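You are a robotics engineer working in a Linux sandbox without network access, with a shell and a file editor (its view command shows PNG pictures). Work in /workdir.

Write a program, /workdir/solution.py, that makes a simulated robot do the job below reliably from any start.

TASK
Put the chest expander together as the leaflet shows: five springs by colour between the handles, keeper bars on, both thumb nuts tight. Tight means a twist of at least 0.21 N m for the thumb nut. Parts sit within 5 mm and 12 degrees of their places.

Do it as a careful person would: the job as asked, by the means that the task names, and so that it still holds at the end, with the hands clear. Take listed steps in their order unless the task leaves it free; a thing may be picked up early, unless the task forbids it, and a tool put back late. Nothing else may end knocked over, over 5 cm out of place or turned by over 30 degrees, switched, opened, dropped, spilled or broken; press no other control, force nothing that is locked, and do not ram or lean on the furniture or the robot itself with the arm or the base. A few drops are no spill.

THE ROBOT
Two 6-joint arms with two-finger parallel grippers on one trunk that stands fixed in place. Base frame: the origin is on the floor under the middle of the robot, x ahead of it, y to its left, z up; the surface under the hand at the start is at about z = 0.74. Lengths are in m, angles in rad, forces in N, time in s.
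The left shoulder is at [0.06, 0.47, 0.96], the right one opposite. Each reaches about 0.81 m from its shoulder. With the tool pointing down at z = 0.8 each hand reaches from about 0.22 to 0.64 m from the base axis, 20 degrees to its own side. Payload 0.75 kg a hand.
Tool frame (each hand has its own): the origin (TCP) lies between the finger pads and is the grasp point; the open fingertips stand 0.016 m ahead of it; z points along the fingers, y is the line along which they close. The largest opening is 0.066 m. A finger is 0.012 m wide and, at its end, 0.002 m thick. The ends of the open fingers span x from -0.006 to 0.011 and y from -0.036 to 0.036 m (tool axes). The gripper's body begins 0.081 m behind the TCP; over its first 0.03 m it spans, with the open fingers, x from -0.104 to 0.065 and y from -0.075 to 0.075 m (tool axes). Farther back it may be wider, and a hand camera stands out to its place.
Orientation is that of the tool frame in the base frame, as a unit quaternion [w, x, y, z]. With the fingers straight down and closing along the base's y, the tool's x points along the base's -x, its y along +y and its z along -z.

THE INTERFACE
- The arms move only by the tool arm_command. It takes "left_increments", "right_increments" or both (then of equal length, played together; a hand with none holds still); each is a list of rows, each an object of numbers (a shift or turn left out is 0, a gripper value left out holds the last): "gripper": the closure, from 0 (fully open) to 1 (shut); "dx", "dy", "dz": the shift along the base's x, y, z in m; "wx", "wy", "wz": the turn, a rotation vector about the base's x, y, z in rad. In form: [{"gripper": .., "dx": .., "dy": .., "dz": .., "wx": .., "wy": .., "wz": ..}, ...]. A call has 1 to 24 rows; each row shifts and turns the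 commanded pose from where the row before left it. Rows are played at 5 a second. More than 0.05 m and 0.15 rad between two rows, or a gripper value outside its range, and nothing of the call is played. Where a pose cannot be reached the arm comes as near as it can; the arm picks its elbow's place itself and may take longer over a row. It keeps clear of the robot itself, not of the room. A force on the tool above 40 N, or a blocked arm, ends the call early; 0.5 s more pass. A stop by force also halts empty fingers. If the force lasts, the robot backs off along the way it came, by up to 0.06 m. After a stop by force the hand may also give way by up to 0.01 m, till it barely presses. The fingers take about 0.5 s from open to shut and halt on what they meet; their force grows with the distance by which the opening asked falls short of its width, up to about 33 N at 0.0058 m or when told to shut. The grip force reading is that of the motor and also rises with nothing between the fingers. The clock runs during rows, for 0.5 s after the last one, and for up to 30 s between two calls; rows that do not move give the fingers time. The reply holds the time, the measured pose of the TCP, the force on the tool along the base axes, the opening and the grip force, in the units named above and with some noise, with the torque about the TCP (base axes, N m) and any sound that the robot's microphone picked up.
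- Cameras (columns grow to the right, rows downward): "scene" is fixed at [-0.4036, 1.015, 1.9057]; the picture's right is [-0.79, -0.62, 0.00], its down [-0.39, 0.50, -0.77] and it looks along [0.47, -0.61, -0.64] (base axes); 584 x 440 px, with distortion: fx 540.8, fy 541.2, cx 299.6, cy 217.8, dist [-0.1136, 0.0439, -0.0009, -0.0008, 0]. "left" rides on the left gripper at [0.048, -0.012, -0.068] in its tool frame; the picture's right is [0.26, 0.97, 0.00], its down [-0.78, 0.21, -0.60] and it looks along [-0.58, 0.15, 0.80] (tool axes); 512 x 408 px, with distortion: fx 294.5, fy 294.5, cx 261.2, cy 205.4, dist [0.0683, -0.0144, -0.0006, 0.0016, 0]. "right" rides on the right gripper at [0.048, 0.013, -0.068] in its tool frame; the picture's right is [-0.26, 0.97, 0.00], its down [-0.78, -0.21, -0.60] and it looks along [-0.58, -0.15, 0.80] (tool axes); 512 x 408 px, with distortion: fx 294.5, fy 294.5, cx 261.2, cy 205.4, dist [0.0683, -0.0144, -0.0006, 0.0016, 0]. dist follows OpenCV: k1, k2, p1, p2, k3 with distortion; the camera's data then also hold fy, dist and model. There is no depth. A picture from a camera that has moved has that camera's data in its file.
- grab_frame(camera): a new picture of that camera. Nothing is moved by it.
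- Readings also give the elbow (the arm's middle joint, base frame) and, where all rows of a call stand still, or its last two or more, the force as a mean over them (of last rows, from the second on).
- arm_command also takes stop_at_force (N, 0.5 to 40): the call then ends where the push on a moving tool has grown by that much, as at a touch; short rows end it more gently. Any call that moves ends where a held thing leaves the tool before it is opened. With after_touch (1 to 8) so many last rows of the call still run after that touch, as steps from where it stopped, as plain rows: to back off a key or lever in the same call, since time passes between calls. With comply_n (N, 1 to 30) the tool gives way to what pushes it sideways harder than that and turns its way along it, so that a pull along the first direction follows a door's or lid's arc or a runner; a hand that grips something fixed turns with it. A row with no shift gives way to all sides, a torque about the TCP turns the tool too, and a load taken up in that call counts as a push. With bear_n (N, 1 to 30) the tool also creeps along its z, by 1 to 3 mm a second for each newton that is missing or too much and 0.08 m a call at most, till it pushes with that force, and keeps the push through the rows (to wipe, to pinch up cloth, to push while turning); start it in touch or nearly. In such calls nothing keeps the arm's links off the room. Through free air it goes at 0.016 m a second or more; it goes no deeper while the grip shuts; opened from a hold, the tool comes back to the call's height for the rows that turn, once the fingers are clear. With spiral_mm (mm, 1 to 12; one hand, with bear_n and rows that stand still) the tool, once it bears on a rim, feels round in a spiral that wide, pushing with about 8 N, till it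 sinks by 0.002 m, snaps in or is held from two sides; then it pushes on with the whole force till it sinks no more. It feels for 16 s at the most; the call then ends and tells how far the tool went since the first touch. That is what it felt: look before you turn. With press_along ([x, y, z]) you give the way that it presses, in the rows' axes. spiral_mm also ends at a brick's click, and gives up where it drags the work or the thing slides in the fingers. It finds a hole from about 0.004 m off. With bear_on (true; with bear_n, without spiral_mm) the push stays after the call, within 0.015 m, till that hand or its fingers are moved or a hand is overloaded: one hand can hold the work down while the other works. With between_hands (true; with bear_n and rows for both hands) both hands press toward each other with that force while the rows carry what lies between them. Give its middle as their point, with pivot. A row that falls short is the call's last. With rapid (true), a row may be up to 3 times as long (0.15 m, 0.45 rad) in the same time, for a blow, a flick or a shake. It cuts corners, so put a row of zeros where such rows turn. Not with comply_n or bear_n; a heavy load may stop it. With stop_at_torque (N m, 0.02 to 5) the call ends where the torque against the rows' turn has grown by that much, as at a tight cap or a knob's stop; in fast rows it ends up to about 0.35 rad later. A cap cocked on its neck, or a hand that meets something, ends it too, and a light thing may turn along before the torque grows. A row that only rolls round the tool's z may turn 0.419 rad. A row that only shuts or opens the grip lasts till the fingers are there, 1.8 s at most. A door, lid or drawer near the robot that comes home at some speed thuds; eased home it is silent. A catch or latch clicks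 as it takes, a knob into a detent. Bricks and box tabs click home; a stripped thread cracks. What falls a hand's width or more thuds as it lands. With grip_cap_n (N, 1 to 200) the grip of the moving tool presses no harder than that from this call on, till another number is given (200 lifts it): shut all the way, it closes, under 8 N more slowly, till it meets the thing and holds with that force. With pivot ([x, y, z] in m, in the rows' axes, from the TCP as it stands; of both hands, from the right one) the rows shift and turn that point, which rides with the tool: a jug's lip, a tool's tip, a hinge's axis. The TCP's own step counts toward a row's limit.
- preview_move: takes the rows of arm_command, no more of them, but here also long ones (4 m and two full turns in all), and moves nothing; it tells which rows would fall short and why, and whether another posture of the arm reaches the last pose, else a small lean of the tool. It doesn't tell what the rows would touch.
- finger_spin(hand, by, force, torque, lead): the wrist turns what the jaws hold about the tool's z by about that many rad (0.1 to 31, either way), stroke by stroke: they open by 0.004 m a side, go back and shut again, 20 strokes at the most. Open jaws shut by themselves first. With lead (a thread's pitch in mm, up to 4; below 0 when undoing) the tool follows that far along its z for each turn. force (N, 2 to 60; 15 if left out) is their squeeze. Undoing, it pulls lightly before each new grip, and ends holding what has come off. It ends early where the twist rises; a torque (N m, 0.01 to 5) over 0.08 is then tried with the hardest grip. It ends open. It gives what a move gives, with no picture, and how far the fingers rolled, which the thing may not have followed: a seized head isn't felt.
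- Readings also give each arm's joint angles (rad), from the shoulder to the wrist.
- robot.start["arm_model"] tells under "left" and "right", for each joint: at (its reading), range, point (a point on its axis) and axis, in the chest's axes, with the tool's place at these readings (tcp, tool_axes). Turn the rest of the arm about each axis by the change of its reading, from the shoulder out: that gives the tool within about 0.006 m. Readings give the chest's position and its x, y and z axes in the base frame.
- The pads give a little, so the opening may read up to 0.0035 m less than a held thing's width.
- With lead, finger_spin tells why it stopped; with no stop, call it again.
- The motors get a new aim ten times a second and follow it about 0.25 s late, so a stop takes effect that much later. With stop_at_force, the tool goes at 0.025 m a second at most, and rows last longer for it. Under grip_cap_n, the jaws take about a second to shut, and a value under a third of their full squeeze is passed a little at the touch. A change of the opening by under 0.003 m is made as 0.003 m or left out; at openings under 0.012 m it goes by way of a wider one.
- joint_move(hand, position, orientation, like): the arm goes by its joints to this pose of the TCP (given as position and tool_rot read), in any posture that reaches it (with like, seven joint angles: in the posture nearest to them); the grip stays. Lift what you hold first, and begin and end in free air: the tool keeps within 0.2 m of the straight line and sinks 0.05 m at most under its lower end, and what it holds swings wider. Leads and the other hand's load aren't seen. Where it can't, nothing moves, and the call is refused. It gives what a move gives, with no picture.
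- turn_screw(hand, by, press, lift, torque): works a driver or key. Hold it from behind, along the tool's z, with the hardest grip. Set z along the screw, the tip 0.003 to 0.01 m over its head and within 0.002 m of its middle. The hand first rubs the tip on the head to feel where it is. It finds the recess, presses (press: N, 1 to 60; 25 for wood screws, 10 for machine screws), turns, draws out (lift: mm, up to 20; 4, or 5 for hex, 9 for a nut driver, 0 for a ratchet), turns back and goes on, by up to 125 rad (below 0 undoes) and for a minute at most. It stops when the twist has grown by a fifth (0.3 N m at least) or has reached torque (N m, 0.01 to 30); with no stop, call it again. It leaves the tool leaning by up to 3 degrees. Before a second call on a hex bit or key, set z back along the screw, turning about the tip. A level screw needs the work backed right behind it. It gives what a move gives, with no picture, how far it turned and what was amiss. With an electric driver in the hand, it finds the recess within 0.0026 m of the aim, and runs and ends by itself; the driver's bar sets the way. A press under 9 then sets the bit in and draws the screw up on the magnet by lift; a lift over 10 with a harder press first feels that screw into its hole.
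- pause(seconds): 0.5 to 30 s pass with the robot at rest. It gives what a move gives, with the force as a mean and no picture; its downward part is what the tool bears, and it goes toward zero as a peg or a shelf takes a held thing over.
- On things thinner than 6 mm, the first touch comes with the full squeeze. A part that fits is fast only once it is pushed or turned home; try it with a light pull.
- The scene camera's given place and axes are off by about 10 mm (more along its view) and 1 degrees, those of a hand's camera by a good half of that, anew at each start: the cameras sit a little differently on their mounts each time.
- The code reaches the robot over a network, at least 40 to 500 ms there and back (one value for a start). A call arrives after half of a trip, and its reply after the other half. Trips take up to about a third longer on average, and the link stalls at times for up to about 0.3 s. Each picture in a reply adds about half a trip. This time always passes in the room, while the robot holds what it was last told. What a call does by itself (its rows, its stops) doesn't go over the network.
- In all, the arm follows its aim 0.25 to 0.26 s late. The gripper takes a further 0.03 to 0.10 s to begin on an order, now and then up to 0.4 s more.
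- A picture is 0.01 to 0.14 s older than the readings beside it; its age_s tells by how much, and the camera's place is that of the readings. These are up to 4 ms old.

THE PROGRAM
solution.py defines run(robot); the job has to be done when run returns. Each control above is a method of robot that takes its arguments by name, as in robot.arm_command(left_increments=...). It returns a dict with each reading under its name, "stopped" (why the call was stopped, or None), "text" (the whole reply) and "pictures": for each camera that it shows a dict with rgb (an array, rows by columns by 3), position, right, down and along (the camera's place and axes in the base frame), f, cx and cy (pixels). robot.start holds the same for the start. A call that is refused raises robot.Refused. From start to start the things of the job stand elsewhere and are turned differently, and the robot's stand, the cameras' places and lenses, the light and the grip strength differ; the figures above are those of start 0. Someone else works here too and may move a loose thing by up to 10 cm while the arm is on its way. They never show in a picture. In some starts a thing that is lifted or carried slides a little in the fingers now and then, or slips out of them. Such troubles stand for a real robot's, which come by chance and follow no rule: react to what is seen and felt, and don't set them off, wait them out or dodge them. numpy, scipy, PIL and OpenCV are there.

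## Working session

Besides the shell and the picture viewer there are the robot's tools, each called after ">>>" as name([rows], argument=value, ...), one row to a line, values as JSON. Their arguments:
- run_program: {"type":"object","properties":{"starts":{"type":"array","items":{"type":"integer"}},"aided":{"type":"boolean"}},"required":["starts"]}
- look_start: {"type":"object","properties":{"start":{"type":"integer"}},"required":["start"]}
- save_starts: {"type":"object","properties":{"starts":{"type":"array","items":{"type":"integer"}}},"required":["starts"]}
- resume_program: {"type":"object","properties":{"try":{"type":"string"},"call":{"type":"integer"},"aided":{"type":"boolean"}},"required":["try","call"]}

Start 0 reads:
clock: 0.0
left_position: [0.3339, 0.1153, 1.0158]
left_tool_rot: [-0.008, 0.001, 1.0, 0.01]
left_contact_force: [-0.7, -0.6, 0.3]
left_moment: [0.0, -0.02, 0.02]
left_grip_width: 0.066
left_gripper_force: 0.1
left_joint angles: [0.913, 0.33, 0.0, 1.272, 0.002, 1.564, 0.909]
left_elbow: [0.1538, 0.349, 1.225]
right_position: [0.3111, -0.1685, 1.0429]
right_tool_rot: [-0.006, -0.003, 1.0, -0.008]
right_contact_force: [-1.3, 0.2, 0.2]
right_moment: [-0.02, 0.0, -0.02]
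right_grip_width: 0.066
right_gripper_force: 0.0
right_joint angles: [0.876, 0.126, 0.0, 1.471, 0.0, 1.566, 0.871]
right_elbow: [0.1218, -0.396, 1.2501]
chest position: [0.0, 0.0, 0.9599]
chest axes: [[1.0, 0.0, 0.0], [0.0, 1.0, 0.0], [0.0, 0.0, 1.0]]
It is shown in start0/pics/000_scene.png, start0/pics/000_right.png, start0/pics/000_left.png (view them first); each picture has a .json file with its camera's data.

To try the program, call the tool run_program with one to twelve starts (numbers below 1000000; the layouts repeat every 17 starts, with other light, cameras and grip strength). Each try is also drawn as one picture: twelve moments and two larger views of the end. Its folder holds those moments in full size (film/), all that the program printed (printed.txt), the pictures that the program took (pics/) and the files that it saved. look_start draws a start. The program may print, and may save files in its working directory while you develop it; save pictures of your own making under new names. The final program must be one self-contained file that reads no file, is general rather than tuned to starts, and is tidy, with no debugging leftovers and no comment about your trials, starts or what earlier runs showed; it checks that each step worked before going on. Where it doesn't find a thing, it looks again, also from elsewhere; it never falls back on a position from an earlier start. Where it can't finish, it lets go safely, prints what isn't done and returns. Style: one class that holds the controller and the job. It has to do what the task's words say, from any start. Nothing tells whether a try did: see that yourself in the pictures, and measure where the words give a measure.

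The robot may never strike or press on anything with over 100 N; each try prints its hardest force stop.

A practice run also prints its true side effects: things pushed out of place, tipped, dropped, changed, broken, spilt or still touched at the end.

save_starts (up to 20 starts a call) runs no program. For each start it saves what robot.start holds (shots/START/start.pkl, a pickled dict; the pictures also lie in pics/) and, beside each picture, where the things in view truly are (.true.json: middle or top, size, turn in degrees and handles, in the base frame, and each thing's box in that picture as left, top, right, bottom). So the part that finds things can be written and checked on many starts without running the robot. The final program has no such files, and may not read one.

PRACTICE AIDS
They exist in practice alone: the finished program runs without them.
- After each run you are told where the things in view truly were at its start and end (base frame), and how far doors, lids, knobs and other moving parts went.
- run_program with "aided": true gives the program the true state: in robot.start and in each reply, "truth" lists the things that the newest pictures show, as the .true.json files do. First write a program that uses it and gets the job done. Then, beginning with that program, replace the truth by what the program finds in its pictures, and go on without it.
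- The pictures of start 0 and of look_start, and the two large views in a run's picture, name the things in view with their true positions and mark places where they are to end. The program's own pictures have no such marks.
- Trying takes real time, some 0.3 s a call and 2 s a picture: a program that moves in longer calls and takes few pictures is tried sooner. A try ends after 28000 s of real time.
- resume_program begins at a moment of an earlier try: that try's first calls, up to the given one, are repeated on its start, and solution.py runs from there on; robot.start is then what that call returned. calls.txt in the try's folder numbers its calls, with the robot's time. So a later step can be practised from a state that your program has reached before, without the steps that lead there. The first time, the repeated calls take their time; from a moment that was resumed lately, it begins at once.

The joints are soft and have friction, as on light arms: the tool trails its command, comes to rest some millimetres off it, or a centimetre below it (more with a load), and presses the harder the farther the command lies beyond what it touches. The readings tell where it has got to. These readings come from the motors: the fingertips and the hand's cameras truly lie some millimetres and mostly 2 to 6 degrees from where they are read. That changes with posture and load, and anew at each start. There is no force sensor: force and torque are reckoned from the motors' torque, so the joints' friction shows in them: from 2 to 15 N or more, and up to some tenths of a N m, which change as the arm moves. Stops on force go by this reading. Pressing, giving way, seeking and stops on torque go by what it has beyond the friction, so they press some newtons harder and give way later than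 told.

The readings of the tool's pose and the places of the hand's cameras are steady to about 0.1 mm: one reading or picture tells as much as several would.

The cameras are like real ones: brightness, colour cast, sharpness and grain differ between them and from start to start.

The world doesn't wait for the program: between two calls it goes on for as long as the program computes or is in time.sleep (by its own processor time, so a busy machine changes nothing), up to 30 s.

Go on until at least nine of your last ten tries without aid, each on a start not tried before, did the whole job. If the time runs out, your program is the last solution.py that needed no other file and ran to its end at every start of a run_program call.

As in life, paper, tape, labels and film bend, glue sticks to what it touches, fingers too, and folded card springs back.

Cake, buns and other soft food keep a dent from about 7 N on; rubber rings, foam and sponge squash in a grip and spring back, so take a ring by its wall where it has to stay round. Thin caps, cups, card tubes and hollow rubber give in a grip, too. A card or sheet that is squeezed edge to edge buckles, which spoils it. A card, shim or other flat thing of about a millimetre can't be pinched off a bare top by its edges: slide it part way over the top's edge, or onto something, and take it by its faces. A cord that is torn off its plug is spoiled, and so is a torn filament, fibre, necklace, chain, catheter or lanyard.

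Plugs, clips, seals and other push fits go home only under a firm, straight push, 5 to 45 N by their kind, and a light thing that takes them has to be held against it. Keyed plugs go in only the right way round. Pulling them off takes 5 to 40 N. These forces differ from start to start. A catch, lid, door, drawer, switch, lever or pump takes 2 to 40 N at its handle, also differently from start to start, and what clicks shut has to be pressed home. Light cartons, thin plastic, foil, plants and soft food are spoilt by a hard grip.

```bash
cd /workdir; ls -laR . | head -50; cat start0/pics/*.json; nproc; free -g; python3 -c "import sys, cv2, numpy, scipy; print(sys.version, cv2.__version__, numpy.__version__, scipy.__version__)"
```

```text
.:
total 16
drwxr-xr-x  4 agent agent 4096 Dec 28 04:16 .
drwxr-xr-x 22 root  root  4096 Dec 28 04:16 ..
drwxr-xr-x  2 agent agent 4096 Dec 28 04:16 pics
drwxr-xr-x  3 agent agent 4096 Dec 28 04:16 start0

./pics:
total 8
drwxr-xr-x 2 agent agent 4096 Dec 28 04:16 .
drwxr-xr-x 4 agent agent 4096 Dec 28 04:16 ..

./start0:
total 12
drwxr-xr-x 3 agent agent 4096 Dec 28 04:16 .
drwxr-xr-x 4 agent agent 4096 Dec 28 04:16 ..
drwxr-xr-x 2 agent agent 4096 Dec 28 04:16 pics

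./start0/pics:
total 860
drwxr-xr-x 2 agent agent   4096 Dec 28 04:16 .
drwxr-xr-x 3 agent agent   4096 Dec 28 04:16 ..
-rw-r--r-- 1 agent agent    274 Jan  1  1970 000_left.json
-rw-r--r-- 1 agent agent 246576 Jan  1  1970 000_left.png
-rw-r--r-- 1 agent agent    278 Jan  1  1970 000_right.json
-rw-r--r-- 1 agent agent 258746 Jan  1  1970 000_right.png
-rw-r--r-- 1 agent agent    275 Jan  1  1970 000_scene.json
-rw-r--r-- 1 agent agent 348139 Jan  1  1970 000_scene.png
{"position": [0.2883, 0.1013, 1.0849], "right": [-0.2541, 0.9669, 0.0239], "down": [0.7858, 0.192, 0.588], "along": [0.564, 0.1682, -0.8085], "f": 294.5, "cx": 261.2, "cy": 205.4, "fy": 294.5, "dist": [0.0683, -0.0144, -0.0006, 0.0016, 0], "model": "radial", "age_s": 0.034}{"position": [0.2644, -0.1557, 1.1121], "right": [0.2502, 0.968, -0.0163], "down": [0.7848, -0.1929, 0.5891], "along": [0.5671, -0.1602, -0.8079], "f": 294.5, "cx": 261.2, "cy": 205.4, "fy": 294.5, "dist": [0.0683, -0.0144, -0.0006, 0.0016, 0], "model": "radial", "age_s": 0.04}{"position": [-0.4036, 1.015, 1.9057], "right": [-0.7871, -0.6168, 0.0], "down": [-0.3936, 0.5022, -0.77], "along": [0.475, -0.6061, -0.638], "f": 540.8, "cx": 299.6, "cy": 217.8, "fy": 541.2, "dist": [-0.1136, 0.0439, -0.0009, -0.0008, 0], "model": "radial", "age_s": 0.069}2
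               total        used        free      shared  buff/cache   available
Mem:               3           0           3           0           0           3
Swap:              0           0           0
3.13.15 (main, Aug  5 2026, 12:25:43) [GCC 15.3.0] 4.12.0 2.3.5 1.16.1
```

View /workdir/start0/pics/000_scene.png

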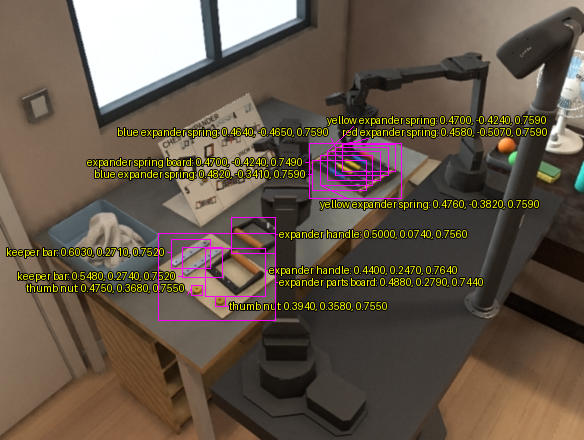

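View /workdir/start0/pics/000_right.png

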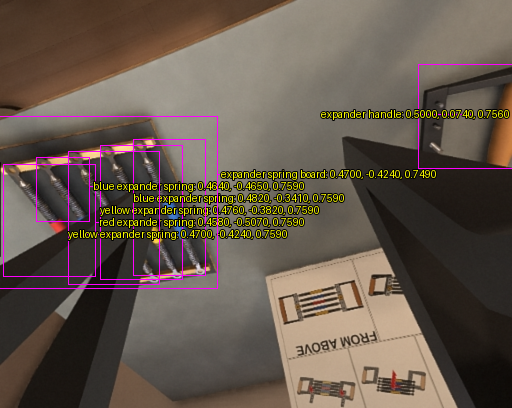

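View /workdir/start0/pics/000_left.png

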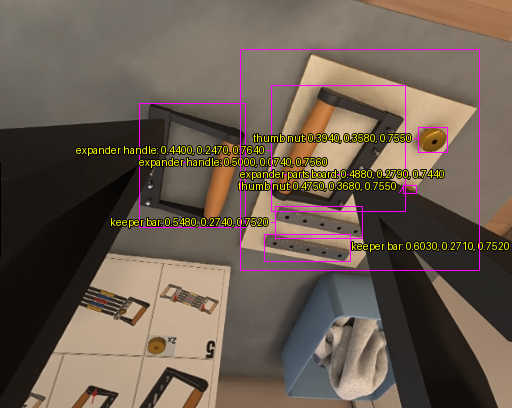

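>>> save_starts(starts=[0,1,2,3,4,5,6,7,8,9,10,11,12,13,14,15,16])

```text
shots/0: start.pkl, pics/000_scene.true.json, pics/000_right.true.json, pics/000_left.true.json
shots/1: start.pkl, pics/000_scene.true.json, pics/000_right.true.json, pics/000_left.true.json
shots/2: start.pkl, pics/000_scene.true.json, pics/000_right.true.json, pics/000_left.true.json
shots/3: start.pkl, pics/000_scene.true.json, pics/000_right.true.json, pics/000_left.true.json
shots/4: start.pkl, pics/000_scene.true.json, pics/000_right.true.json, pics/000_left.true.json
shots/5: start.pkl, pics/000_scene.true.json, pics/000_right.true.json, pics/000_left.true.json
shots/6: start.pkl, pics/000_scene.true.json, pics/000_right.true.json, pics/000_left.true.json
shots/7: start.pkl, pics/000_scene.true.json, pics/000_right.true.json, pics/000_left.true.json
shots/8: start.pkl, pics/000_scene.true.json, pics/000_right.true.json, pics/000_left.true.json
shots/9: start.pkl, pics/000_scene.true.json, pics/000_right.true.json, pics/000_left.true.json
shots/10: start.pkl, pics/000_scene.true.json, pics/000_right.true.json, pics/000_left.true.json
shots/11: start.pkl, pics/000_scene.true.json, pics/000_right.true.json, pics/000_left.true.json
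shots/12: start.pkl, pics/000_scene.true.json, pics/000_right.true.json, pics/000_left.true.json
shots/13: start.pkl, pics/000_scene.true.json, pics/000_right.true.json, pics/000_left.true.json
shots/14: start.pkl, pics/000_scene.true.json, pics/000_right.true.json, pics/000_left.true.json
shots/15: start.pkl, pics/000_scene.true.json, pics/000_right.true.json, pics/000_left.true.json
shots/16: start.pkl, pics/000_scene.true.json, pics/000_right.true.json, pics/000_left.true.json
```

```bash
cd /workdir; ls -R shots/0; cat shots/0/pics/000_scene.true.json; echo; cat shots/0/pics/000_left.true.json; echo; python3 -c "
import pickle
d=pickle.load(open('shots/0/start.pkl','rb'))
for k,v in d.items():
    if k=='pictures':
        for c,p in v.items(): print(c,{a:(b if a!='rgb' else b.shape) for a,b in p.items()})
    else: print(k,':',v)
"
```

```text
shots/0:
pics
start.pkl

shots/0/pics:
000_left.json
000_left.png
000_left.true.json
000_right.json
000_right.png
000_right.true.json
000_scene.json
000_scene.png
000_scene.true.json
{"time_s": 0.0, "things": [{"name": "expander handle", "centre": [0.5, 0.074, 0.756], "size": [0.11, 0.144, 0.033], "yaw": -95.0, "tilt": 0, "foot_top_z": [0.74, 0.773], "box": [231, 217, 275, 253]}, {"name": "expander handle", "centre": [0.44, 0.247, 0.764], "size": [0.11, 0.144, 0.033], "yaw": 82.0, "tilt": 0, "foot_top_z": [0.748, 0.781], "box": [205, 248, 265, 296]}, {"name": "yellow expander spring", "centre": [0.476, -0.382, 0.759], "size": [0.256, 0.016, 0.014], "yaw": -8.0, "tilt": 0, "foot_top_z": [0.752, 0.766], "box": [320, 155, 372, 185]}, {"name": "blue expander spring", "centre": [0.482, -0.341, 0.759], "size": [0.256, 0.016, 0.014], "yaw": -8.0, "tilt": 0, "foot_top_z": [0.752, 0.766], "box": [312, 160, 366, 190]}, {"name": "red expander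 spring", "centre": [0.458, -0.507, 0.759], "size": [0.256, 0.016, 0.014], "yaw": -8.0, "tilt": 0, "foot_top_z": [0.752, 0.766], "box": [342, 144, 395, 171]}, {"name": "blue expander spring", "centre": [0.464, -0.465, 0.759], "size": [0.256, 0.016, 0.014], "yaw": -8.0, "tilt": 0, "foot_top_z": [0.752, 0.766], "box": [335, 147, 388, 175]}, {"name": "yellow expander spring", "centre": [0.47, -0.424, 0.759], "size": [0.256, 0.016, 0.014], "yaw": -8.0, "tilt": 0, "foot_top_z": [0.752, 0.766], "box": [327, 151, 380, 180]}, {"name": "keeper bar", "centre": [0.548, 0.274, 0.752], "size": [0.02, 0.14, 0.009], "yaw": -4.0, "tilt": 0, "foot_top_z": [0.748, 0.757], "box": [182, 247, 222, 277]}, {"name": "keeper bar", "centre": [0.603, 0.271, 0.752], "size": [0.02, 0.14, 0.009], "yaw": -4.0, "tilt": 0, "foot_top_z": [0.748, 0.757], "box": [171, 239, 210, 268]}, {"name": "thumb nut", "centre": [0.394, 0.358, 0.755], "size": [0.028, 0.028, 0.015], "yaw": -94.0, "tilt": 0, "foot_top_z": [0.748, 0.763], "box": [215, 296, 225, 306]}, {"name": "thumb nut", "centre": [0.475, 0.368, 0.755], "size": [0.028, 0.028, 0.015], "yaw": -136.0, "tilt": 0, "foot_top_z": [0.748, 0.763], "box": [191, 285, 202, 295]}, {"name": "expander parts board", "centre": [0.488, 0.279, 0.744], "size": [0.21, 0.29, 0.008], "yaw": -94.0, "tilt": 0, "foot_top_z": [0.74, 0.748], "box": [158, 233, 275, 320]}, {"name": "expander spring board", "centre": [0.47, -0.424, 0.749], "size": [0.21, 0.29, 0.018], "yaw": -98.0, "tilt": 0, "foot_top_z": [0.74, 0.758], "box": [309, 143, 401, 198]}]}
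{"time_s": 0.0, "things": [{"name": "expander handle", "centre": [0.5, 0.074, 0.756], "size": [0.11, 0.144, 0.033], "yaw": -95.0, "tilt": 0, "foot_top_z": [0.74, 0.773], "box": [139, 103, 245, 227]}, {"name": "expander handle", "centre": [0.44, 0.247, 0.764], "size": [0.11, 0.144, 0.033], "yaw": 82.0, "tilt": 0, "foot_top_z": [0.748, 0.781], "box": [271, 85, 405, 211]}, {"name": "yellow expander spring", "centre": [0.476, -0.382, 0.759], "size": [0.256, 0.016, 0.014], "yaw": -8.0, "tilt": 0, "foot_top_z": [0.752, 0.766]}, {"name": "blue expander spring", "centre": [0.482, -0.341, 0.759], "size": [0.256, 0.016, 0.014], "yaw": -8.0, "tilt": 0, "foot_top_z": [0.752, 0.766]}, {"name": "red expander spring", "centre": [0.458, -0.507, 0.759], "size": [0.256, 0.016, 0.014], "yaw": -8.0, "tilt": 0, "foot_top_z": [0.752, 0.766]}, {"name": "blue expander spring", "centre": [0.464, -0.465, 0.759], "size": [0.256, 0.016, 0.014], "yaw": -8.0, "tilt": 0, "foot_top_z": [0.752, 0.766]}, {"name": "yellow expander spring", "centre": [0.47, -0.424, 0.759], "size": [0.256, 0.016, 0.014], "yaw": -8.0, "tilt": 0, "foot_top_z": [0.752, 0.766]}, {"name": "keeper bar", "centre": [0.548, 0.274, 0.752], "size": [0.02, 0.14, 0.009], "yaw": -4.0, "tilt": 0, "foot_top_z": [0.748, 0.757], "box": [275, 206, 362, 238]}, {"name": "keeper bar", "centre": [0.603, 0.271, 0.752], "size": [0.02, 0.14, 0.009], "yaw": -4.0, "tilt": 0, "foot_top_z": [0.748, 0.757], "box": [264, 234, 350, 261]}, {"name": "thumb nut", "centre": [0.394, 0.358, 0.755], "size": [0.028, 0.028, 0.015], "yaw": -94.0, "tilt": 0, "foot_top_z": [0.748, 0.763], "box": [418, 127, 447, 152]}, {"name": "thumb nut", "centre": [0.475, 0.368, 0.755], "size": [0.028, 0.028, 0.015], "yaw": -136.0, "tilt": 0, "foot_top_z": [0.748, 0.763], "box": [403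, 185, 416, 193]}, {"name": "expander parts board", "centre": [0.488, 0.279, 0.744], "size": [0.21, 0.29, 0.008], "yaw": -94.0, "tilt": 0, "foot_top_z": [0.74, 0.748], "box": [240, 49, 479, 270]}, {"name": "expander spring board", "centre": [0.47, -0.424, 0.749], "size": [0.21, 0.29, 0.018], "yaw": -98.0, "tilt": 0, "foot_top_z": [0.74, 0.758]}]}
stopped : None
text : clock: 0.0
left_position: [0.3339, 0.1153, 1.0158]
left_tool_rot: [-0.008, 0.001, 1.0, 0.01]
left_contact_force: [-0.7, -0.6, 0.3]
left_moment: [0.0, -0.02, 0.02]
left_grip_width: 0.066
left_gripper_force: 0.1
left_joint angles: [0.913, 0.33, 0.0, 1.272, 0.002, 1.564, 0.909]
left_elbow: [0.1538, 0.349, 1.225]
right_position: [0.3111, -0.1685, 1.0429]
right_tool_rot: [-0.006, -0.003, 1.0, -0.008]
right_contact_force: [-1.3, 0.2, 0.2]
right_moment: [-0.02, 0.0, -0.02]
right_grip_width: 0.066
right_gripper_force: 0.0
right_joint angles: [0.876, 0.126, 0.0, 1.471, 0.0, 1.566, 0.871]
right_elbow: [0.1218, -0.396, 1.2501]
chest position: [0.0, 0.0, 0.9599]
chest axes: [[1.0, 0.0, 0.0], [0.0, 1.0, 0.0], [0.0, 0.0, 1.0]]
clock : 0.0
left_position : [0.3339, 0.1153, 1.0158]
left_tool_rot : [-0.008, 0.001, 1.0, 0.01]
left_contact_force : [-0.7, -0.6, 0.3]
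left_moment : [0.0, -0.02, 0.02]
left_grip_width : 0.066
left_gripper_force : 0.1
left_joint angles : [0.913, 0.33, 0.0, 1.272, 0.002, 1.564, 0.909]
left_elbow : [0.1538, 0.349, 1.225]
right_position : [0.3111, -0.1685, 1.0429]
right_tool_rot : [-0.006, -0.003, 1.0, -0.008]
right_contact_force : [-1.3, 0.2, 0.2]
right_moment : [-0.02, 0.0, -0.02]
right_grip_width : 0.066
right_gripper_force : 0.0
right_joint angles : [0.876, 0.126, 0.0, 1.471, 0.0, 1.566, 0.871]
right_elbow : [0.1218, -0.396, 1.2501]
chest position : [0.0, 0.0, 0.9599]
chest axes : [[1.0, 0.0, 0.0], [0.0, 1.0, 0.0], [0.0, 0.0, 1.0]]
scene {'position': array([-0.4036,  1.015 ,  1.9057]), 'right': array([-0.7871, -0.6168,  0.    ]), 'down': array([-0.3936,  0.5022, -0.77  ]), 'along': array([ 0.475 , -0.6061, -0.638 ]), 'f': 540.8, 'cx': 299.6, 'cy': 217.8, 'fy': 541.2, 'dist': array([-0.1136,  0.0439, -0.0009, -0.0008,  0.    ]), 'model': 'radial', 'age_s': 0.069, 'rgb': (440, 584, 3)}
right {'position': array([ 0.2644, -0.1557,  1.1121]), 'right': array([ 0.2502,  0.968 , -0.0163]), 'down': array([ 0.7848, -0.1929,  0.5891]), 'along': array([ 0.5671, -0.1602, -0.8079]), 'f': 294.5, 'cx': 261.2, 'cy': 205.4, 'fy': 294.5, 'dist': array([ 0.0683, -0.0144, -0.0006,  0.0016,  0.    ]), 'model': 'radial', 'age_s': 0.04, 'rgb': (408, 512, 3)}
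left {'position': array([0.2883, 0.1013, 1.0849]), 'right': array([-0.2541,  0.9669,  0.0239]), 'down': array([0.7858, 0.192 , 0.588 ]), 'along': array([ 0.564 ,  0.1682, -0.8085]), 'f': 294.5, 'cx': 261.2, 'cy': 205.4, 'fy': 294.5, 'dist': array([ 0.0683, -0.0144, -0.0006,  0.0016,  0.    ]), 'model': 'radial', 'age_s': 0.034, 'rgb': (408, 512, 3)}
arm_model : {'left': {'at': [0.91263, 0.32917, 0.0, 1.272, 0.00122, 1.56469, 0.90914], 'range': [[-3.05433, 3.05433], [-1.81514, 1.22173], [0.0, 0.0], [0.03491, 3.10669], [-3.05433, 3.05433], [-1.8326, 2.19911], [-3.05433, 3.05433]], 'point': [[0.06, 0.47, -0.048], [0.06, 0.47, 0.0], [0.06, 0.47, 0.0], [0.1538, 0.3487, 0.2646], [0.2761, 0.1905, 0.2586], [0.3372, 0.1115, 0.2555], [0.3355, 0.1134, 0.1508]], 'axis': [[0.0, 0.0, -1.0], [0.7911, 0.6117, 0.0], [0.0, 0.0, 0.0], [0.7911, 0.6117, 0.0], [-0.6114, 0.7908, 0.0303], [0.7911, 0.6117, -0.0012], [0.0158, -0.0184, 0.9997]], 'slides': [False, False, False, False, False, False, False], 'tcp': [0.3341, 0.1151, 0.0559], 'tool_axes': [[-0.9999, 0.0026, 0.015], [0.0029, 0.9998, 0.0184], [-0.015, 0.0184, -0.9997]]}, 'right': {'at': [0.87685, 0.12497, 0.0, 1.47096, 0.0, 1.56573, 0.87092], 'range': [[-3.05433, 3.05433], [-1.81514, 1.22173], [0.0, 0.0], [0.03491, 3.10669], [-3.05433, 3.05433], [-1.8326, 2.19911], [-3.05433, 3.05433]], 'point': [[0.06, -0.47, -0.0481], [0.06, -0.47, 0.0], [0.06, -0.47, 0.0], [0.1217, -0.3958, 0.2902], [0.2496, -0.2421, 0.2852], [0.3135, -0.1653, 0.2826], [0.3122, -0.1669, 0.1779]], 'axis': [[0.0, 0.0, 1.0], [-0.7687, 0.6396, 0.0], [0.0, 0.0, 0.0], [-0.7687, 0.6396, 0.0], [0.6393, 0.7685, -0.0253], [-0.7687, 0.6396, 0.0], [-0.013, -0.0156, -0.9998]], 'slides': [False, False, False, False, False, False, False], 'tcp': [0.311, -0.1684, 0.0829], 'tool_axes':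 [[-0.9999, -0.005, 0.0123], [-0.0052, 0.9999, -0.0155], [-0.0122, -0.0156, -0.9998]]}}
```

```bash
cd /workdir; mkdir -p tmp; cat > mont.py <<'E'
import sys
from PIL import Image
def mont(files,out,cols=3,scale=1.0,rot=False,crop=None):
    ims=[Image.open(f).convert('RGB') for f in files]
    if crop: ims=[i.crop(crop) for i in ims]
    if rot: ims=[i.rotate(180) for i in ims]
    ims=[i.resize((int(i.width*scale),int(i.height*scale)),Image.LANCZOS) for i in ims]
    w=max(i.width for i in ims);h=max(i.height for i in ims)
    rows=(len(ims)+cols-1)//cols
    M=Image.new('RGB',(w*cols,h*rows))
    for k,i in enumerate(ims): M.paste(i,((k%cols)*w,(k//cols)*h))
    M.save(out)
if __name__=='__main__':
    import argparse
    p=argparse.ArgumentParser();p.add_argument('files',nargs='+');p.add_argument('-o',default='tmp/m.png');p.add_argument('-c',type=int,default=3);p.add_argument('-s',type=float,default=1);p.add_argument('-r',action='store_true');p.add_argument('--crop',type=int,nargs=4)
    a=p.parse_args();mont(a.files,a.o,a.c,a.s,a.r,a.crop)
E
python3 mont.py shots/0/pics/000_scene.png -c 1 -s 4 --crop 130 70 450 340 -o tmp/a.png
python3 mont.py shots/{0,1,2,3,4,5}/pics/000_scene.png -c 3 -o tmp/b.png
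python3 - <<'E'
import json
for s in range(17):
    d=json.load(open(f'/workdir/shots/{s}/pics/000_scene.true.json'))
    print(s)
    for t in d['things']: print('   ',t['name'],t['centre'],t['size'],t['yaw'])
E
```

```text
0
    expander handle [0.5, 0.074, 0.756] [0.11, 0.144, 0.033] -95.0
    expander handle [0.44, 0.247, 0.764] [0.11, 0.144, 0.033] 82.0
    yellow expander spring [0.476, -0.382, 0.759] [0.256, 0.016, 0.014] -8.0
    blue expander spring [0.482, -0.341, 0.759] [0.256, 0.016, 0.014] -8.0
    red expander spring [0.458, -0.507, 0.759] [0.256, 0.016, 0.014] -8.0
    blue expander spring [0.464, -0.465, 0.759] [0.256, 0.016, 0.014] -8.0
    yellow expander spring [0.47, -0.424, 0.759] [0.256, 0.016, 0.014] -8.0
    keeper bar [0.548, 0.274, 0.752] [0.02, 0.14, 0.009] -4.0
    keeper bar [0.603, 0.271, 0.752] [0.02, 0.14, 0.009] -4.0
    thumb nut [0.394, 0.358, 0.755] [0.028, 0.028, 0.015] -94.0
    thumb nut [0.475, 0.368, 0.755] [0.028, 0.028, 0.015] -136.0
    expander parts board [0.488, 0.279, 0.744] [0.21, 0.29, 0.008] -94.0
    expander spring board [0.47, -0.424, 0.749] [0.21, 0.29, 0.018] -98.0
1
    expander handle [0.56, 0.216, 0.756] [0.11, 0.144, 0.033] -99.0
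    expander handle [0.47, 0.398, 0.764] [0.11, 0.144, 0.033] 89.0
    yellow expander spring [0.524, -0.228, 0.759] [0.256, 0.016, 0.014] 0.0
    blue expander spring [0.524, -0.186, 0.759] [0.256, 0.016, 0.014] 0.0
    red expander spring [0.524, -0.354, 0.759] [0.256, 0.016, 0.014] 0.0
    blue expander spring [0.524, -0.312, 0.759] [0.256, 0.016, 0.014] 0.0
    yellow expander spring [0.524, -0.27, 0.759] [0.256, 0.016, 0.014] 0.0
    keeper bar [0.59, 0.43, 0.752] [0.02, 0.14, 0.009] -1.0
    keeper bar [0.645, 0.429, 0.752] [0.02, 0.14, 0.009] -1.0
    thumb nut [0.444, 0.504, 0.755] [0.028, 0.028, 0.015] 43.0
    thumb nut [0.496, 0.499, 0.755] [0.028, 0.028, 0.015] -58.0
    expander spring board [0.524, -0.27, 0.749] [0.21, 0.29, 0.018] -90.0
2
    expander handle [0.535, 0.179, 0.756] [0.11, 0.144, 0.033] -81.0
    expander handle [0.485, 0.354, 0.764] [0.11, 0.144, 0.033] 91.0
    yellow expander spring [0.513, -0.278, 0.759] [0.256, 0.016, 0.014] 7.0
    blue expander spring [0.509, -0.236, 0.759] [0.256, 0.016, 0.014] 7.0
    red expander spring [0.528, -0.403, 0.759] [0.256, 0.016, 0.014] 7.0
    blue expander spring [0.523, -0.362, 0.759] [0.256, 0.016, 0.014] 7.0
    yellow expander spring [0.518, -0.32, 0.759] [0.256, 0.016, 0.014] 7.0
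    keeper bar [0.605, 0.39, 0.752] [0.02, 0.14, 0.009] 1.0
    keeper bar [0.66, 0.391, 0.752] [0.02, 0.14, 0.009] 1.0
    thumb nut [0.444, 0.461, 0.755] [0.028, 0.028, 0.015] -89.0
    thumb nut [0.519, 0.461, 0.755] [0.028, 0.028, 0.015] -89.0
    expander spring board [0.518, -0.32, 0.749] [0.21, 0.29, 0.018] -83.0
    expander parts board [0.545, 0.39, 0.744] [0.21, 0.29, 0.008] -89.0
3
    expander handle [0.464, 0.078, 0.756] [0.11, 0.144, 0.033] -83.0
    expander handle [0.365, 0.246, 0.764] [0.11, 0.144, 0.033] 89.0
    yellow expander spring [0.461, -0.386, 0.759] [0.256, 0.016, 0.014] -4.0
    blue expander spring [0.464, -0.344, 0.759] [0.256, 0.016, 0.014] -4.0
    red expander spring [0.469, -0.531, 0.755] [0.256, 0.016, 0.014] 171.0
    blue expander spring [0.455, -0.47, 0.759] [0.256, 0.016, 0.014] -4.0
    yellow expander spring [0.458, -0.428, 0.759] [0.256, 0.016, 0.014] -4.0
    keeper bar [0.485, 0.279, 0.752] [0.02, 0.14, 0.009] -1.0
    keeper bar [0.54, 0.279, 0.752] [0.02, 0.14, 0.009] -1.0
    thumb nut [0.326, 0.353, 0.755] [0.028, 0.028, 0.015] -91.0
    thumb nut [0.401, 0.352, 0.755] [0.028, 0.028, 0.015] -91.0
    expander parts board [0.425, 0.28, 0.744] [0.21, 0.29, 0.008] -91.0
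    expander spring board [0.458, -0.428, 0.749] [0.21, 0.29, 0.018] -94.0
4
    expander handle [0.496, 0.242, 0.756] [0.11, 0.144, 0.033] -86.0
    expander handle [0.423, 0.403, 0.764] [0.11, 0.144, 0.033] 90.0
    yellow expander spring [0.481, -0.214, 0.759] [0.256, 0.016, 0.014] -9.0
    blue expander spring [0.487, -0.172, 0.759] [0.256, 0.016, 0.014] -9.0
    red expander spring [0.462, -0.338, 0.759] [0.256, 0.016, 0.014] -9.0
    blue expander spring [0.468, -0.297, 0.759] [0.256, 0.016, 0.014] -9.0
    yellow expander spring [0.474, -0.255, 0.759] [0.256, 0.016, 0.014] -9.0
    keeper bar [0.544, 0.437, 0.752] [0.02, 0.14, 0.009] 0.0
    keeper bar [0.599, 0.437, 0.752] [0.02, 0.14, 0.009] 0.0
    thumb nut [0.384, 0.51, 0.755] [0.028, 0.028, 0.015] -90.0
    thumb nut [0.44, 0.512, 0.755] [0.028, 0.028, 0.015] 123.0
    expander parts board [0.484, 0.438, 0.744] [0.21, 0.29, 0.008] -90.0
    expander spring board [0.474, -0.255, 0.749] [0.21, 0.29, 0.018] -99.0
5
    expander handle [0.422, 0.124, 0.756] [0.11, 0.144, 0.033] -109.0
    expander handle [0.37, 0.303, 0.764] [0.11, 0.144, 0.033] 86.0
    yellow expander spring [0.431, -0.322, 0.759] [0.256, 0.016, 0.014] -6.0
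    blue expander spring [0.427, -0.27, 0.759] [0.256, 0.016, 0.014] -11.0
    red expander spring [0.418, -0.448, 0.759] [0.256, 0.016, 0.014] -6.0
    blue expander spring [0.423, -0.406, 0.759] [0.256, 0.016, 0.014] -6.0
    yellow expander spring [0.427, -0.364, 0.759] [0.256, 0.016, 0.014] -6.0
    keeper bar [0.493, 0.328, 0.752] [0.02, 0.14, 0.009] -4.0
    keeper bar [0.548, 0.324, 0.752] [0.02, 0.14, 0.009] -4.0
    thumb nut [0.339, 0.412, 0.755] [0.028, 0.028, 0.015] -94.0
    thumb nut [0.414, 0.407, 0.755] [0.028, 0.028, 0.015] -94.0
    expander spring board [0.427, -0.364, 0.749] [0.21, 0.29, 0.018] -96.0
    expander parts board [0.433, 0.333, 0.744] [0.21, 0.29, 0.008] -94.0
6
    expander handle [0.568, 0.187, 0.756] [0.11, 0.144, 0.033] -92.0
    expander handle [0.529, 0.347, 0.764] [0.11, 0.144, 0.033] 90.0
    yellow expander spring [0.56, -0.267, 0.759] [0.256, 0.016, 0.014] 7.0
    blue expander spring [0.555, -0.226, 0.759] [0.256, 0.016, 0.014] 7.0
    red expander spring [0.574, -0.393, 0.759] [0.256, 0.016, 0.014] 7.0
    blue expander spring [0.57, -0.351, 0.759] [0.256, 0.016, 0.014] 7.0
    yellow expander spring [0.565, -0.309, 0.759] [0.256, 0.016, 0.014] 7.0
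    keeper bar [0.649, 0.382, 0.752] [0.02, 0.14, 0.009] 0.0
    keeper bar [0.704, 0.382, 0.752] [0.02, 0.14, 0.009] 0.0
    thumb nut [0.489, 0.454, 0.755] [0.028, 0.028, 0.015] -90.0
    thumb nut [0.574, 0.457, 0.755] [0.028, 0.028, 0.015] -94.0
    expander spring board [0.565, -0.309, 0.749] [0.21, 0.29, 0.018] -83.0
7
    expander handle [0.459, 0.231, 0.756] [0.11, 0.144, 0.033] -78.0
    expander handle [0.369, 0.4, 0.764] [0.11, 0.144, 0.033] 86.0
    yellow expander spring [0.451, -0.236, 0.759] [0.256, 0.016, 0.014] 5.0
    blue expander spring [0.448, -0.194, 0.759] [0.256, 0.016, 0.014] 5.0
    red expander spring [0.461, -0.362, 0.759] [0.256, 0.016, 0.014] 5.0
    blue expander spring [0.458, -0.32, 0.759] [0.256, 0.016, 0.014] 5.0
    yellow expander spring [0.455, -0.278, 0.759] [0.256, 0.016, 0.014] 5.0
    keeper bar [0.491, 0.426, 0.752] [0.02, 0.14, 0.009] -4.0
    keeper bar [0.546, 0.422, 0.752] [0.02, 0.14, 0.009] -4.0
    thumb nut [0.32, 0.508, 0.755] [0.028, 0.028, 0.015] 6.0
    thumb nut [0.411, 0.504, 0.755] [0.028, 0.028, 0.015] -94.0
    expander spring board [0.455, -0.278, 0.749] [0.21, 0.29, 0.018] -85.0
    expander parts board [0.431, 0.43, 0.744] [0.21, 0.29, 0.008] -94.0
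8
    expander handle [0.532, 0.216, 0.756] [0.11, 0.144, 0.033] -57.0
    expander handle [0.447, 0.396, 0.764] [0.11, 0.144, 0.033] 113.0
    yellow expander spring [0.554, -0.237, 0.759] [0.256, 0.016, 0.014] 9.0
    blue expander spring [0.547, -0.195, 0.759] [0.256, 0.016, 0.014] 9.0
    red expander spring [0.573, -0.361, 0.759] [0.256, 0.016, 0.014] 9.0
    blue expander spring [0.567, -0.32, 0.759] [0.256, 0.016, 0.014] 9.0
    yellow expander spring [0.56, -0.278, 0.759] [0.256, 0.016, 0.014] 9.0
    keeper bar [0.59, 0.43, 0.752] [0.02, 0.14, 0.009] 0.0
    keeper bar [0.645, 0.43, 0.752] [0.02, 0.14, 0.009] 0.0
    thumb nut [0.43, 0.519, 0.755] [0.028, 0.028, 0.015] 127.0
    thumb nut [0.505, 0.502, 0.755] [0.028, 0.028, 0.015] -90.0
    expander spring board [0.56, -0.278, 0.749] [0.21, 0.29, 0.018] -81.0
    expander parts board [0.53, 0.43, 0.744] [0.21, 0.29, 0.008] -90.0
9
    expander handle [0.489, 0.065, 0.756] [0.11, 0.144, 0.033] -89.0
    expander handle [0.412, 0.246, 0.764] [0.11, 0.144, 0.033] 89.0
    yellow expander spring [0.469, -0.375, 0.759] [0.256, 0.016, 0.014] -5.0
    blue expander spring [0.472, -0.333, 0.759] [0.256, 0.016, 0.014] -5.0
    red expander spring [0.457, -0.501, 0.759] [0.256, 0.016, 0.014] -5.0
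    blue expander spring [0.461, -0.459, 0.759] [0.256, 0.016, 0.014] -5.0
    yellow expander spring [0.465, -0.417, 0.759] [0.256, 0.016, 0.014] -5.0
    keeper bar [0.532, 0.279, 0.752] [0.02, 0.14, 0.009] -1.0
    keeper bar [0.587, 0.279, 0.752] [0.02, 0.14, 0.009] -1.0
    thumb nut [0.373, 0.353, 0.755] [0.028, 0.028, 0.015] -91.0
    thumb nut [0.448, 0.352, 0.755] [0.028, 0.028, 0.015] -91.0
    expander spring board [0.465, -0.417, 0.749] [0.21, 0.29, 0.018] -95.0
    expander parts board [0.472, 0.28, 0.744] [0.21, 0.29, 0.008] -91.0
10
    expander handle [0.49, 0.227, 0.756] [0.11, 0.144, 0.033] -83.0
    expander handle [0.465, 0.4, 0.764] [0.11, 0.144, 0.033] 95.0
    yellow expander spring [0.541, -0.232, 0.759] [0.256, 0.016, 0.014] -17.0
    blue expander spring [0.554, -0.192, 0.759] [0.256, 0.016, 0.014] -17.0
    red expander spring [0.505, -0.353, 0.759] [0.256, 0.016, 0.014] -17.0
    blue expander spring [0.517, -0.313, 0.759] [0.256, 0.016, 0.014] -17.0
    yellow expander spring [0.529, -0.273, 0.759] [0.256, 0.016, 0.014] -17.0
    keeper bar [0.581, 0.446, 0.752] [0.02, 0.14, 0.009] 5.0
    keeper bar [0.636, 0.451, 0.752] [0.02, 0.14, 0.009] 5.0
    thumb nut [0.415, 0.502, 0.755] [0.028, 0.028, 0.015] -85.0
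    thumb nut [0.484, 0.519, 0.755] [0.028, 0.028, 0.015] 35.0
    expander spring board [0.529, -0.273, 0.749] [0.21, 0.29, 0.018] -107.0
11
    expander handle [0.572, 0.19, 0.756] [0.11, 0.144, 0.033] -96.0
    expander handle [0.545, 0.359, 0.764] [0.11, 0.144, 0.033] 4.0
    yellow expander spring [0.64, -0.273, 0.759] [0.256, 0.016, 0.014] 1.0
    blue expander spring [0.639, -0.231, 0.759] [0.256, 0.016, 0.014] 1.0
    red expander spring [0.643, -0.399, 0.759] [0.256, 0.016, 0.014] 1.0
    blue expander spring [0.642, -0.357, 0.759] [0.256, 0.016, 0.014] 1.0
    yellow expander spring [0.641, -0.315, 0.759] [0.256, 0.016, 0.014] 1.0
    keeper bar [0.647, 0.399, 0.752] [0.02, 0.14, 0.009] 3.0
    keeper bar [0.702, 0.402, 0.752] [0.02, 0.14, 0.009] 3.0
    thumb nut [0.483, 0.462, 0.755] [0.028, 0.028, 0.015] -87.0
    thumb nut [0.558, 0.466, 0.755] [0.028, 0.028, 0.015] -87.0
12
    expander handle [0.415, 0.074, 0.756] [0.11, 0.144, 0.033] -81.0
    expander handle [0.376, 0.237, 0.764] [0.11, 0.144, 0.033] -1.0
    yellow expander spring [0.437, -0.373, 0.759] [0.256, 0.016, 0.014] -15.0
    blue expander spring [0.448, -0.333, 0.759] [0.256, 0.016, 0.014] -15.0
    red expander spring [0.394, -0.506, 0.759] [0.256, 0.016, 0.014] 165.0
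    blue expander spring [0.415, -0.454, 0.759] [0.256, 0.016, 0.014] -15.0
    yellow expander spring [0.426, -0.414, 0.759] [0.256, 0.016, 0.014] -15.0
    keeper bar [0.499, 0.276, 0.752] [0.02, 0.14, 0.009] 0.0
    keeper bar [0.554, 0.276, 0.752] [0.02, 0.14, 0.009] 0.0
    thumb nut [0.338, 0.346, 0.755] [0.028, 0.028, 0.015] -90.0
    thumb nut [0.413, 0.347, 0.755] [0.028, 0.028, 0.015] -90.0
    expander spring board [0.426, -0.414, 0.749] [0.21, 0.29, 0.018] -105.0
    expander parts board [0.439, 0.275, 0.744] [0.21, 0.29, 0.008] -90.0
    expander leaflet [0.736, -0.044, 0.873] [0.42, 0.193, 0.265] -87.0
13
    expander handle [0.555, 0.175, 0.756] [0.11, 0.144, 0.033] -97.0
    expander handle [0.52, 0.345, 0.764] [0.11, 0.144, 0.033] 90.0
    yellow expander spring [0.597, -0.282, 0.759] [0.256, 0.016, 0.014] 1.0
    blue expander spring [0.597, -0.24, 0.759] [0.256, 0.016, 0.014] 1.0
    red expander spring [0.6, -0.408, 0.759] [0.256, 0.016, 0.014] 1.0
    blue expander spring [0.599, -0.366, 0.759] [0.256, 0.016, 0.014] 1.0
    yellow expander spring [0.598, -0.324, 0.759] [0.256, 0.016, 0.014] 1.0
    keeper bar [0.64, 0.38, 0.752] [0.02, 0.14, 0.009] 0.0
    keeper bar [0.695, 0.38, 0.752] [0.02, 0.14, 0.009] 0.0
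    thumb nut [0.48, 0.452, 0.755] [0.028, 0.028, 0.015] -90.0
    thumb nut [0.546, 0.462, 0.755] [0.028, 0.028, 0.015] 145.0
    expander spring board [0.598, -0.324, 0.749] [0.21, 0.29, 0.018] -89.0
    expander parts board [0.58, 0.38, 0.744] [0.21, 0.29, 0.008] -90.0
14
    expander handle [0.492, 0.22, 0.756] [0.11, 0.144, 0.033] -148.0
    expander handle [0.42, 0.395, 0.764] [0.11, 0.144, 0.033] 90.0
    yellow expander spring [0.488, -0.23, 0.759] [0.256, 0.016, 0.014] -13.0
    blue expander spring [0.497, -0.189, 0.759] [0.256, 0.016, 0.014] -13.0
    red expander spring [0.458, -0.353, 0.759] [0.256, 0.016, 0.014] -13.0
    blue expander spring [0.468, -0.312, 0.759] [0.256, 0.016, 0.014] -13.0
    yellow expander spring [0.478, -0.271, 0.759] [0.256, 0.016, 0.014] -13.0
    keeper bar [0.54, 0.43, 0.752] [0.02, 0.14, 0.009] 0.0
    keeper bar [0.604, 0.44, 0.752] [0.02, 0.14, 0.009] -158.0
    thumb nut [0.38, 0.502, 0.755] [0.028, 0.028, 0.015] -90.0
    thumb nut [0.455, 0.502, 0.755] [0.028, 0.028, 0.015] -90.0
    expander parts board [0.48, 0.43, 0.744] [0.21, 0.29, 0.008] -90.0
    expander spring board [0.478, -0.271, 0.749] [0.21, 0.29, 0.018] -103.0
    expander leaflet [0.767, 0.103, 0.873] [0.42, 0.193, 0.265] -89.0
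15
    expander handle [0.435, 0.221, 0.756] [0.11, 0.144, 0.033] -93.0
    expander handle [0.428, 0.404, 0.764] [0.11, 0.144, 0.033] 86.0
    yellow expander spring [0.494, -0.235, 0.759] [0.256, 0.016, 0.014] -20.0
    blue expander spring [0.508, -0.195, 0.759] [0.256, 0.016, 0.014] -20.0
    red expander spring [0.451, -0.353, 0.759] [0.256, 0.016, 0.014] -20.0
    blue expander spring [0.466, -0.314, 0.759] [0.256, 0.016, 0.014] -20.0
    yellow expander spring [0.48, -0.274, 0.759] [0.256, 0.016, 0.014] -20.0
    keeper bar [0.55, 0.431, 0.752] [0.02, 0.14, 0.009] -4.0
    keeper bar [0.605, 0.428, 0.752] [0.02, 0.14, 0.009] -4.0
    thumb nut [0.395, 0.514, 0.755] [0.028, 0.028, 0.015] -94.0
    thumb nut [0.47, 0.509, 0.755] [0.028, 0.028, 0.015] -94.0
    expander parts board [0.49, 0.435, 0.744] [0.21, 0.29, 0.008] -94.0
    expander spring board [0.48, -0.274, 0.749] [0.21, 0.29, 0.018] -110.0
16
    expander handle [0.561, 0.233, 0.756] [0.11, 0.144, 0.033] -99.0
    expander handle [0.476, 0.414, 0.764] [0.11, 0.144, 0.033] 87.0
    yellow expander spring [0.562, -0.226, 0.759] [0.256, 0.016, 0.014] -12.0
    blue expander spring [0.57, -0.185, 0.759] [0.256, 0.016, 0.014] -12.0
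    red expander spring [0.536, -0.35, 0.759] [0.256, 0.016, 0.014] -12.0
    blue expander spring [0.545, -0.309, 0.759] [0.256, 0.016, 0.014] -12.0
    yellow expander spring [0.553, -0.267, 0.759] [0.256, 0.016, 0.014] -12.0
    keeper bar [0.598, 0.443, 0.752] [0.02, 0.14, 0.009] -3.0
    keeper bar [0.653, 0.44, 0.752] [0.02, 0.14, 0.009] -3.0
    thumb nut [0.434, 0.517, 0.755] [0.028, 0.028, 0.015] 53.0
    thumb nut [0.516, 0.519, 0.755] [0.028, 0.028, 0.015] -93.0
    expander spring board [0.553, -0.267, 0.749] [0.21, 0.29, 0.018] -102.0
```

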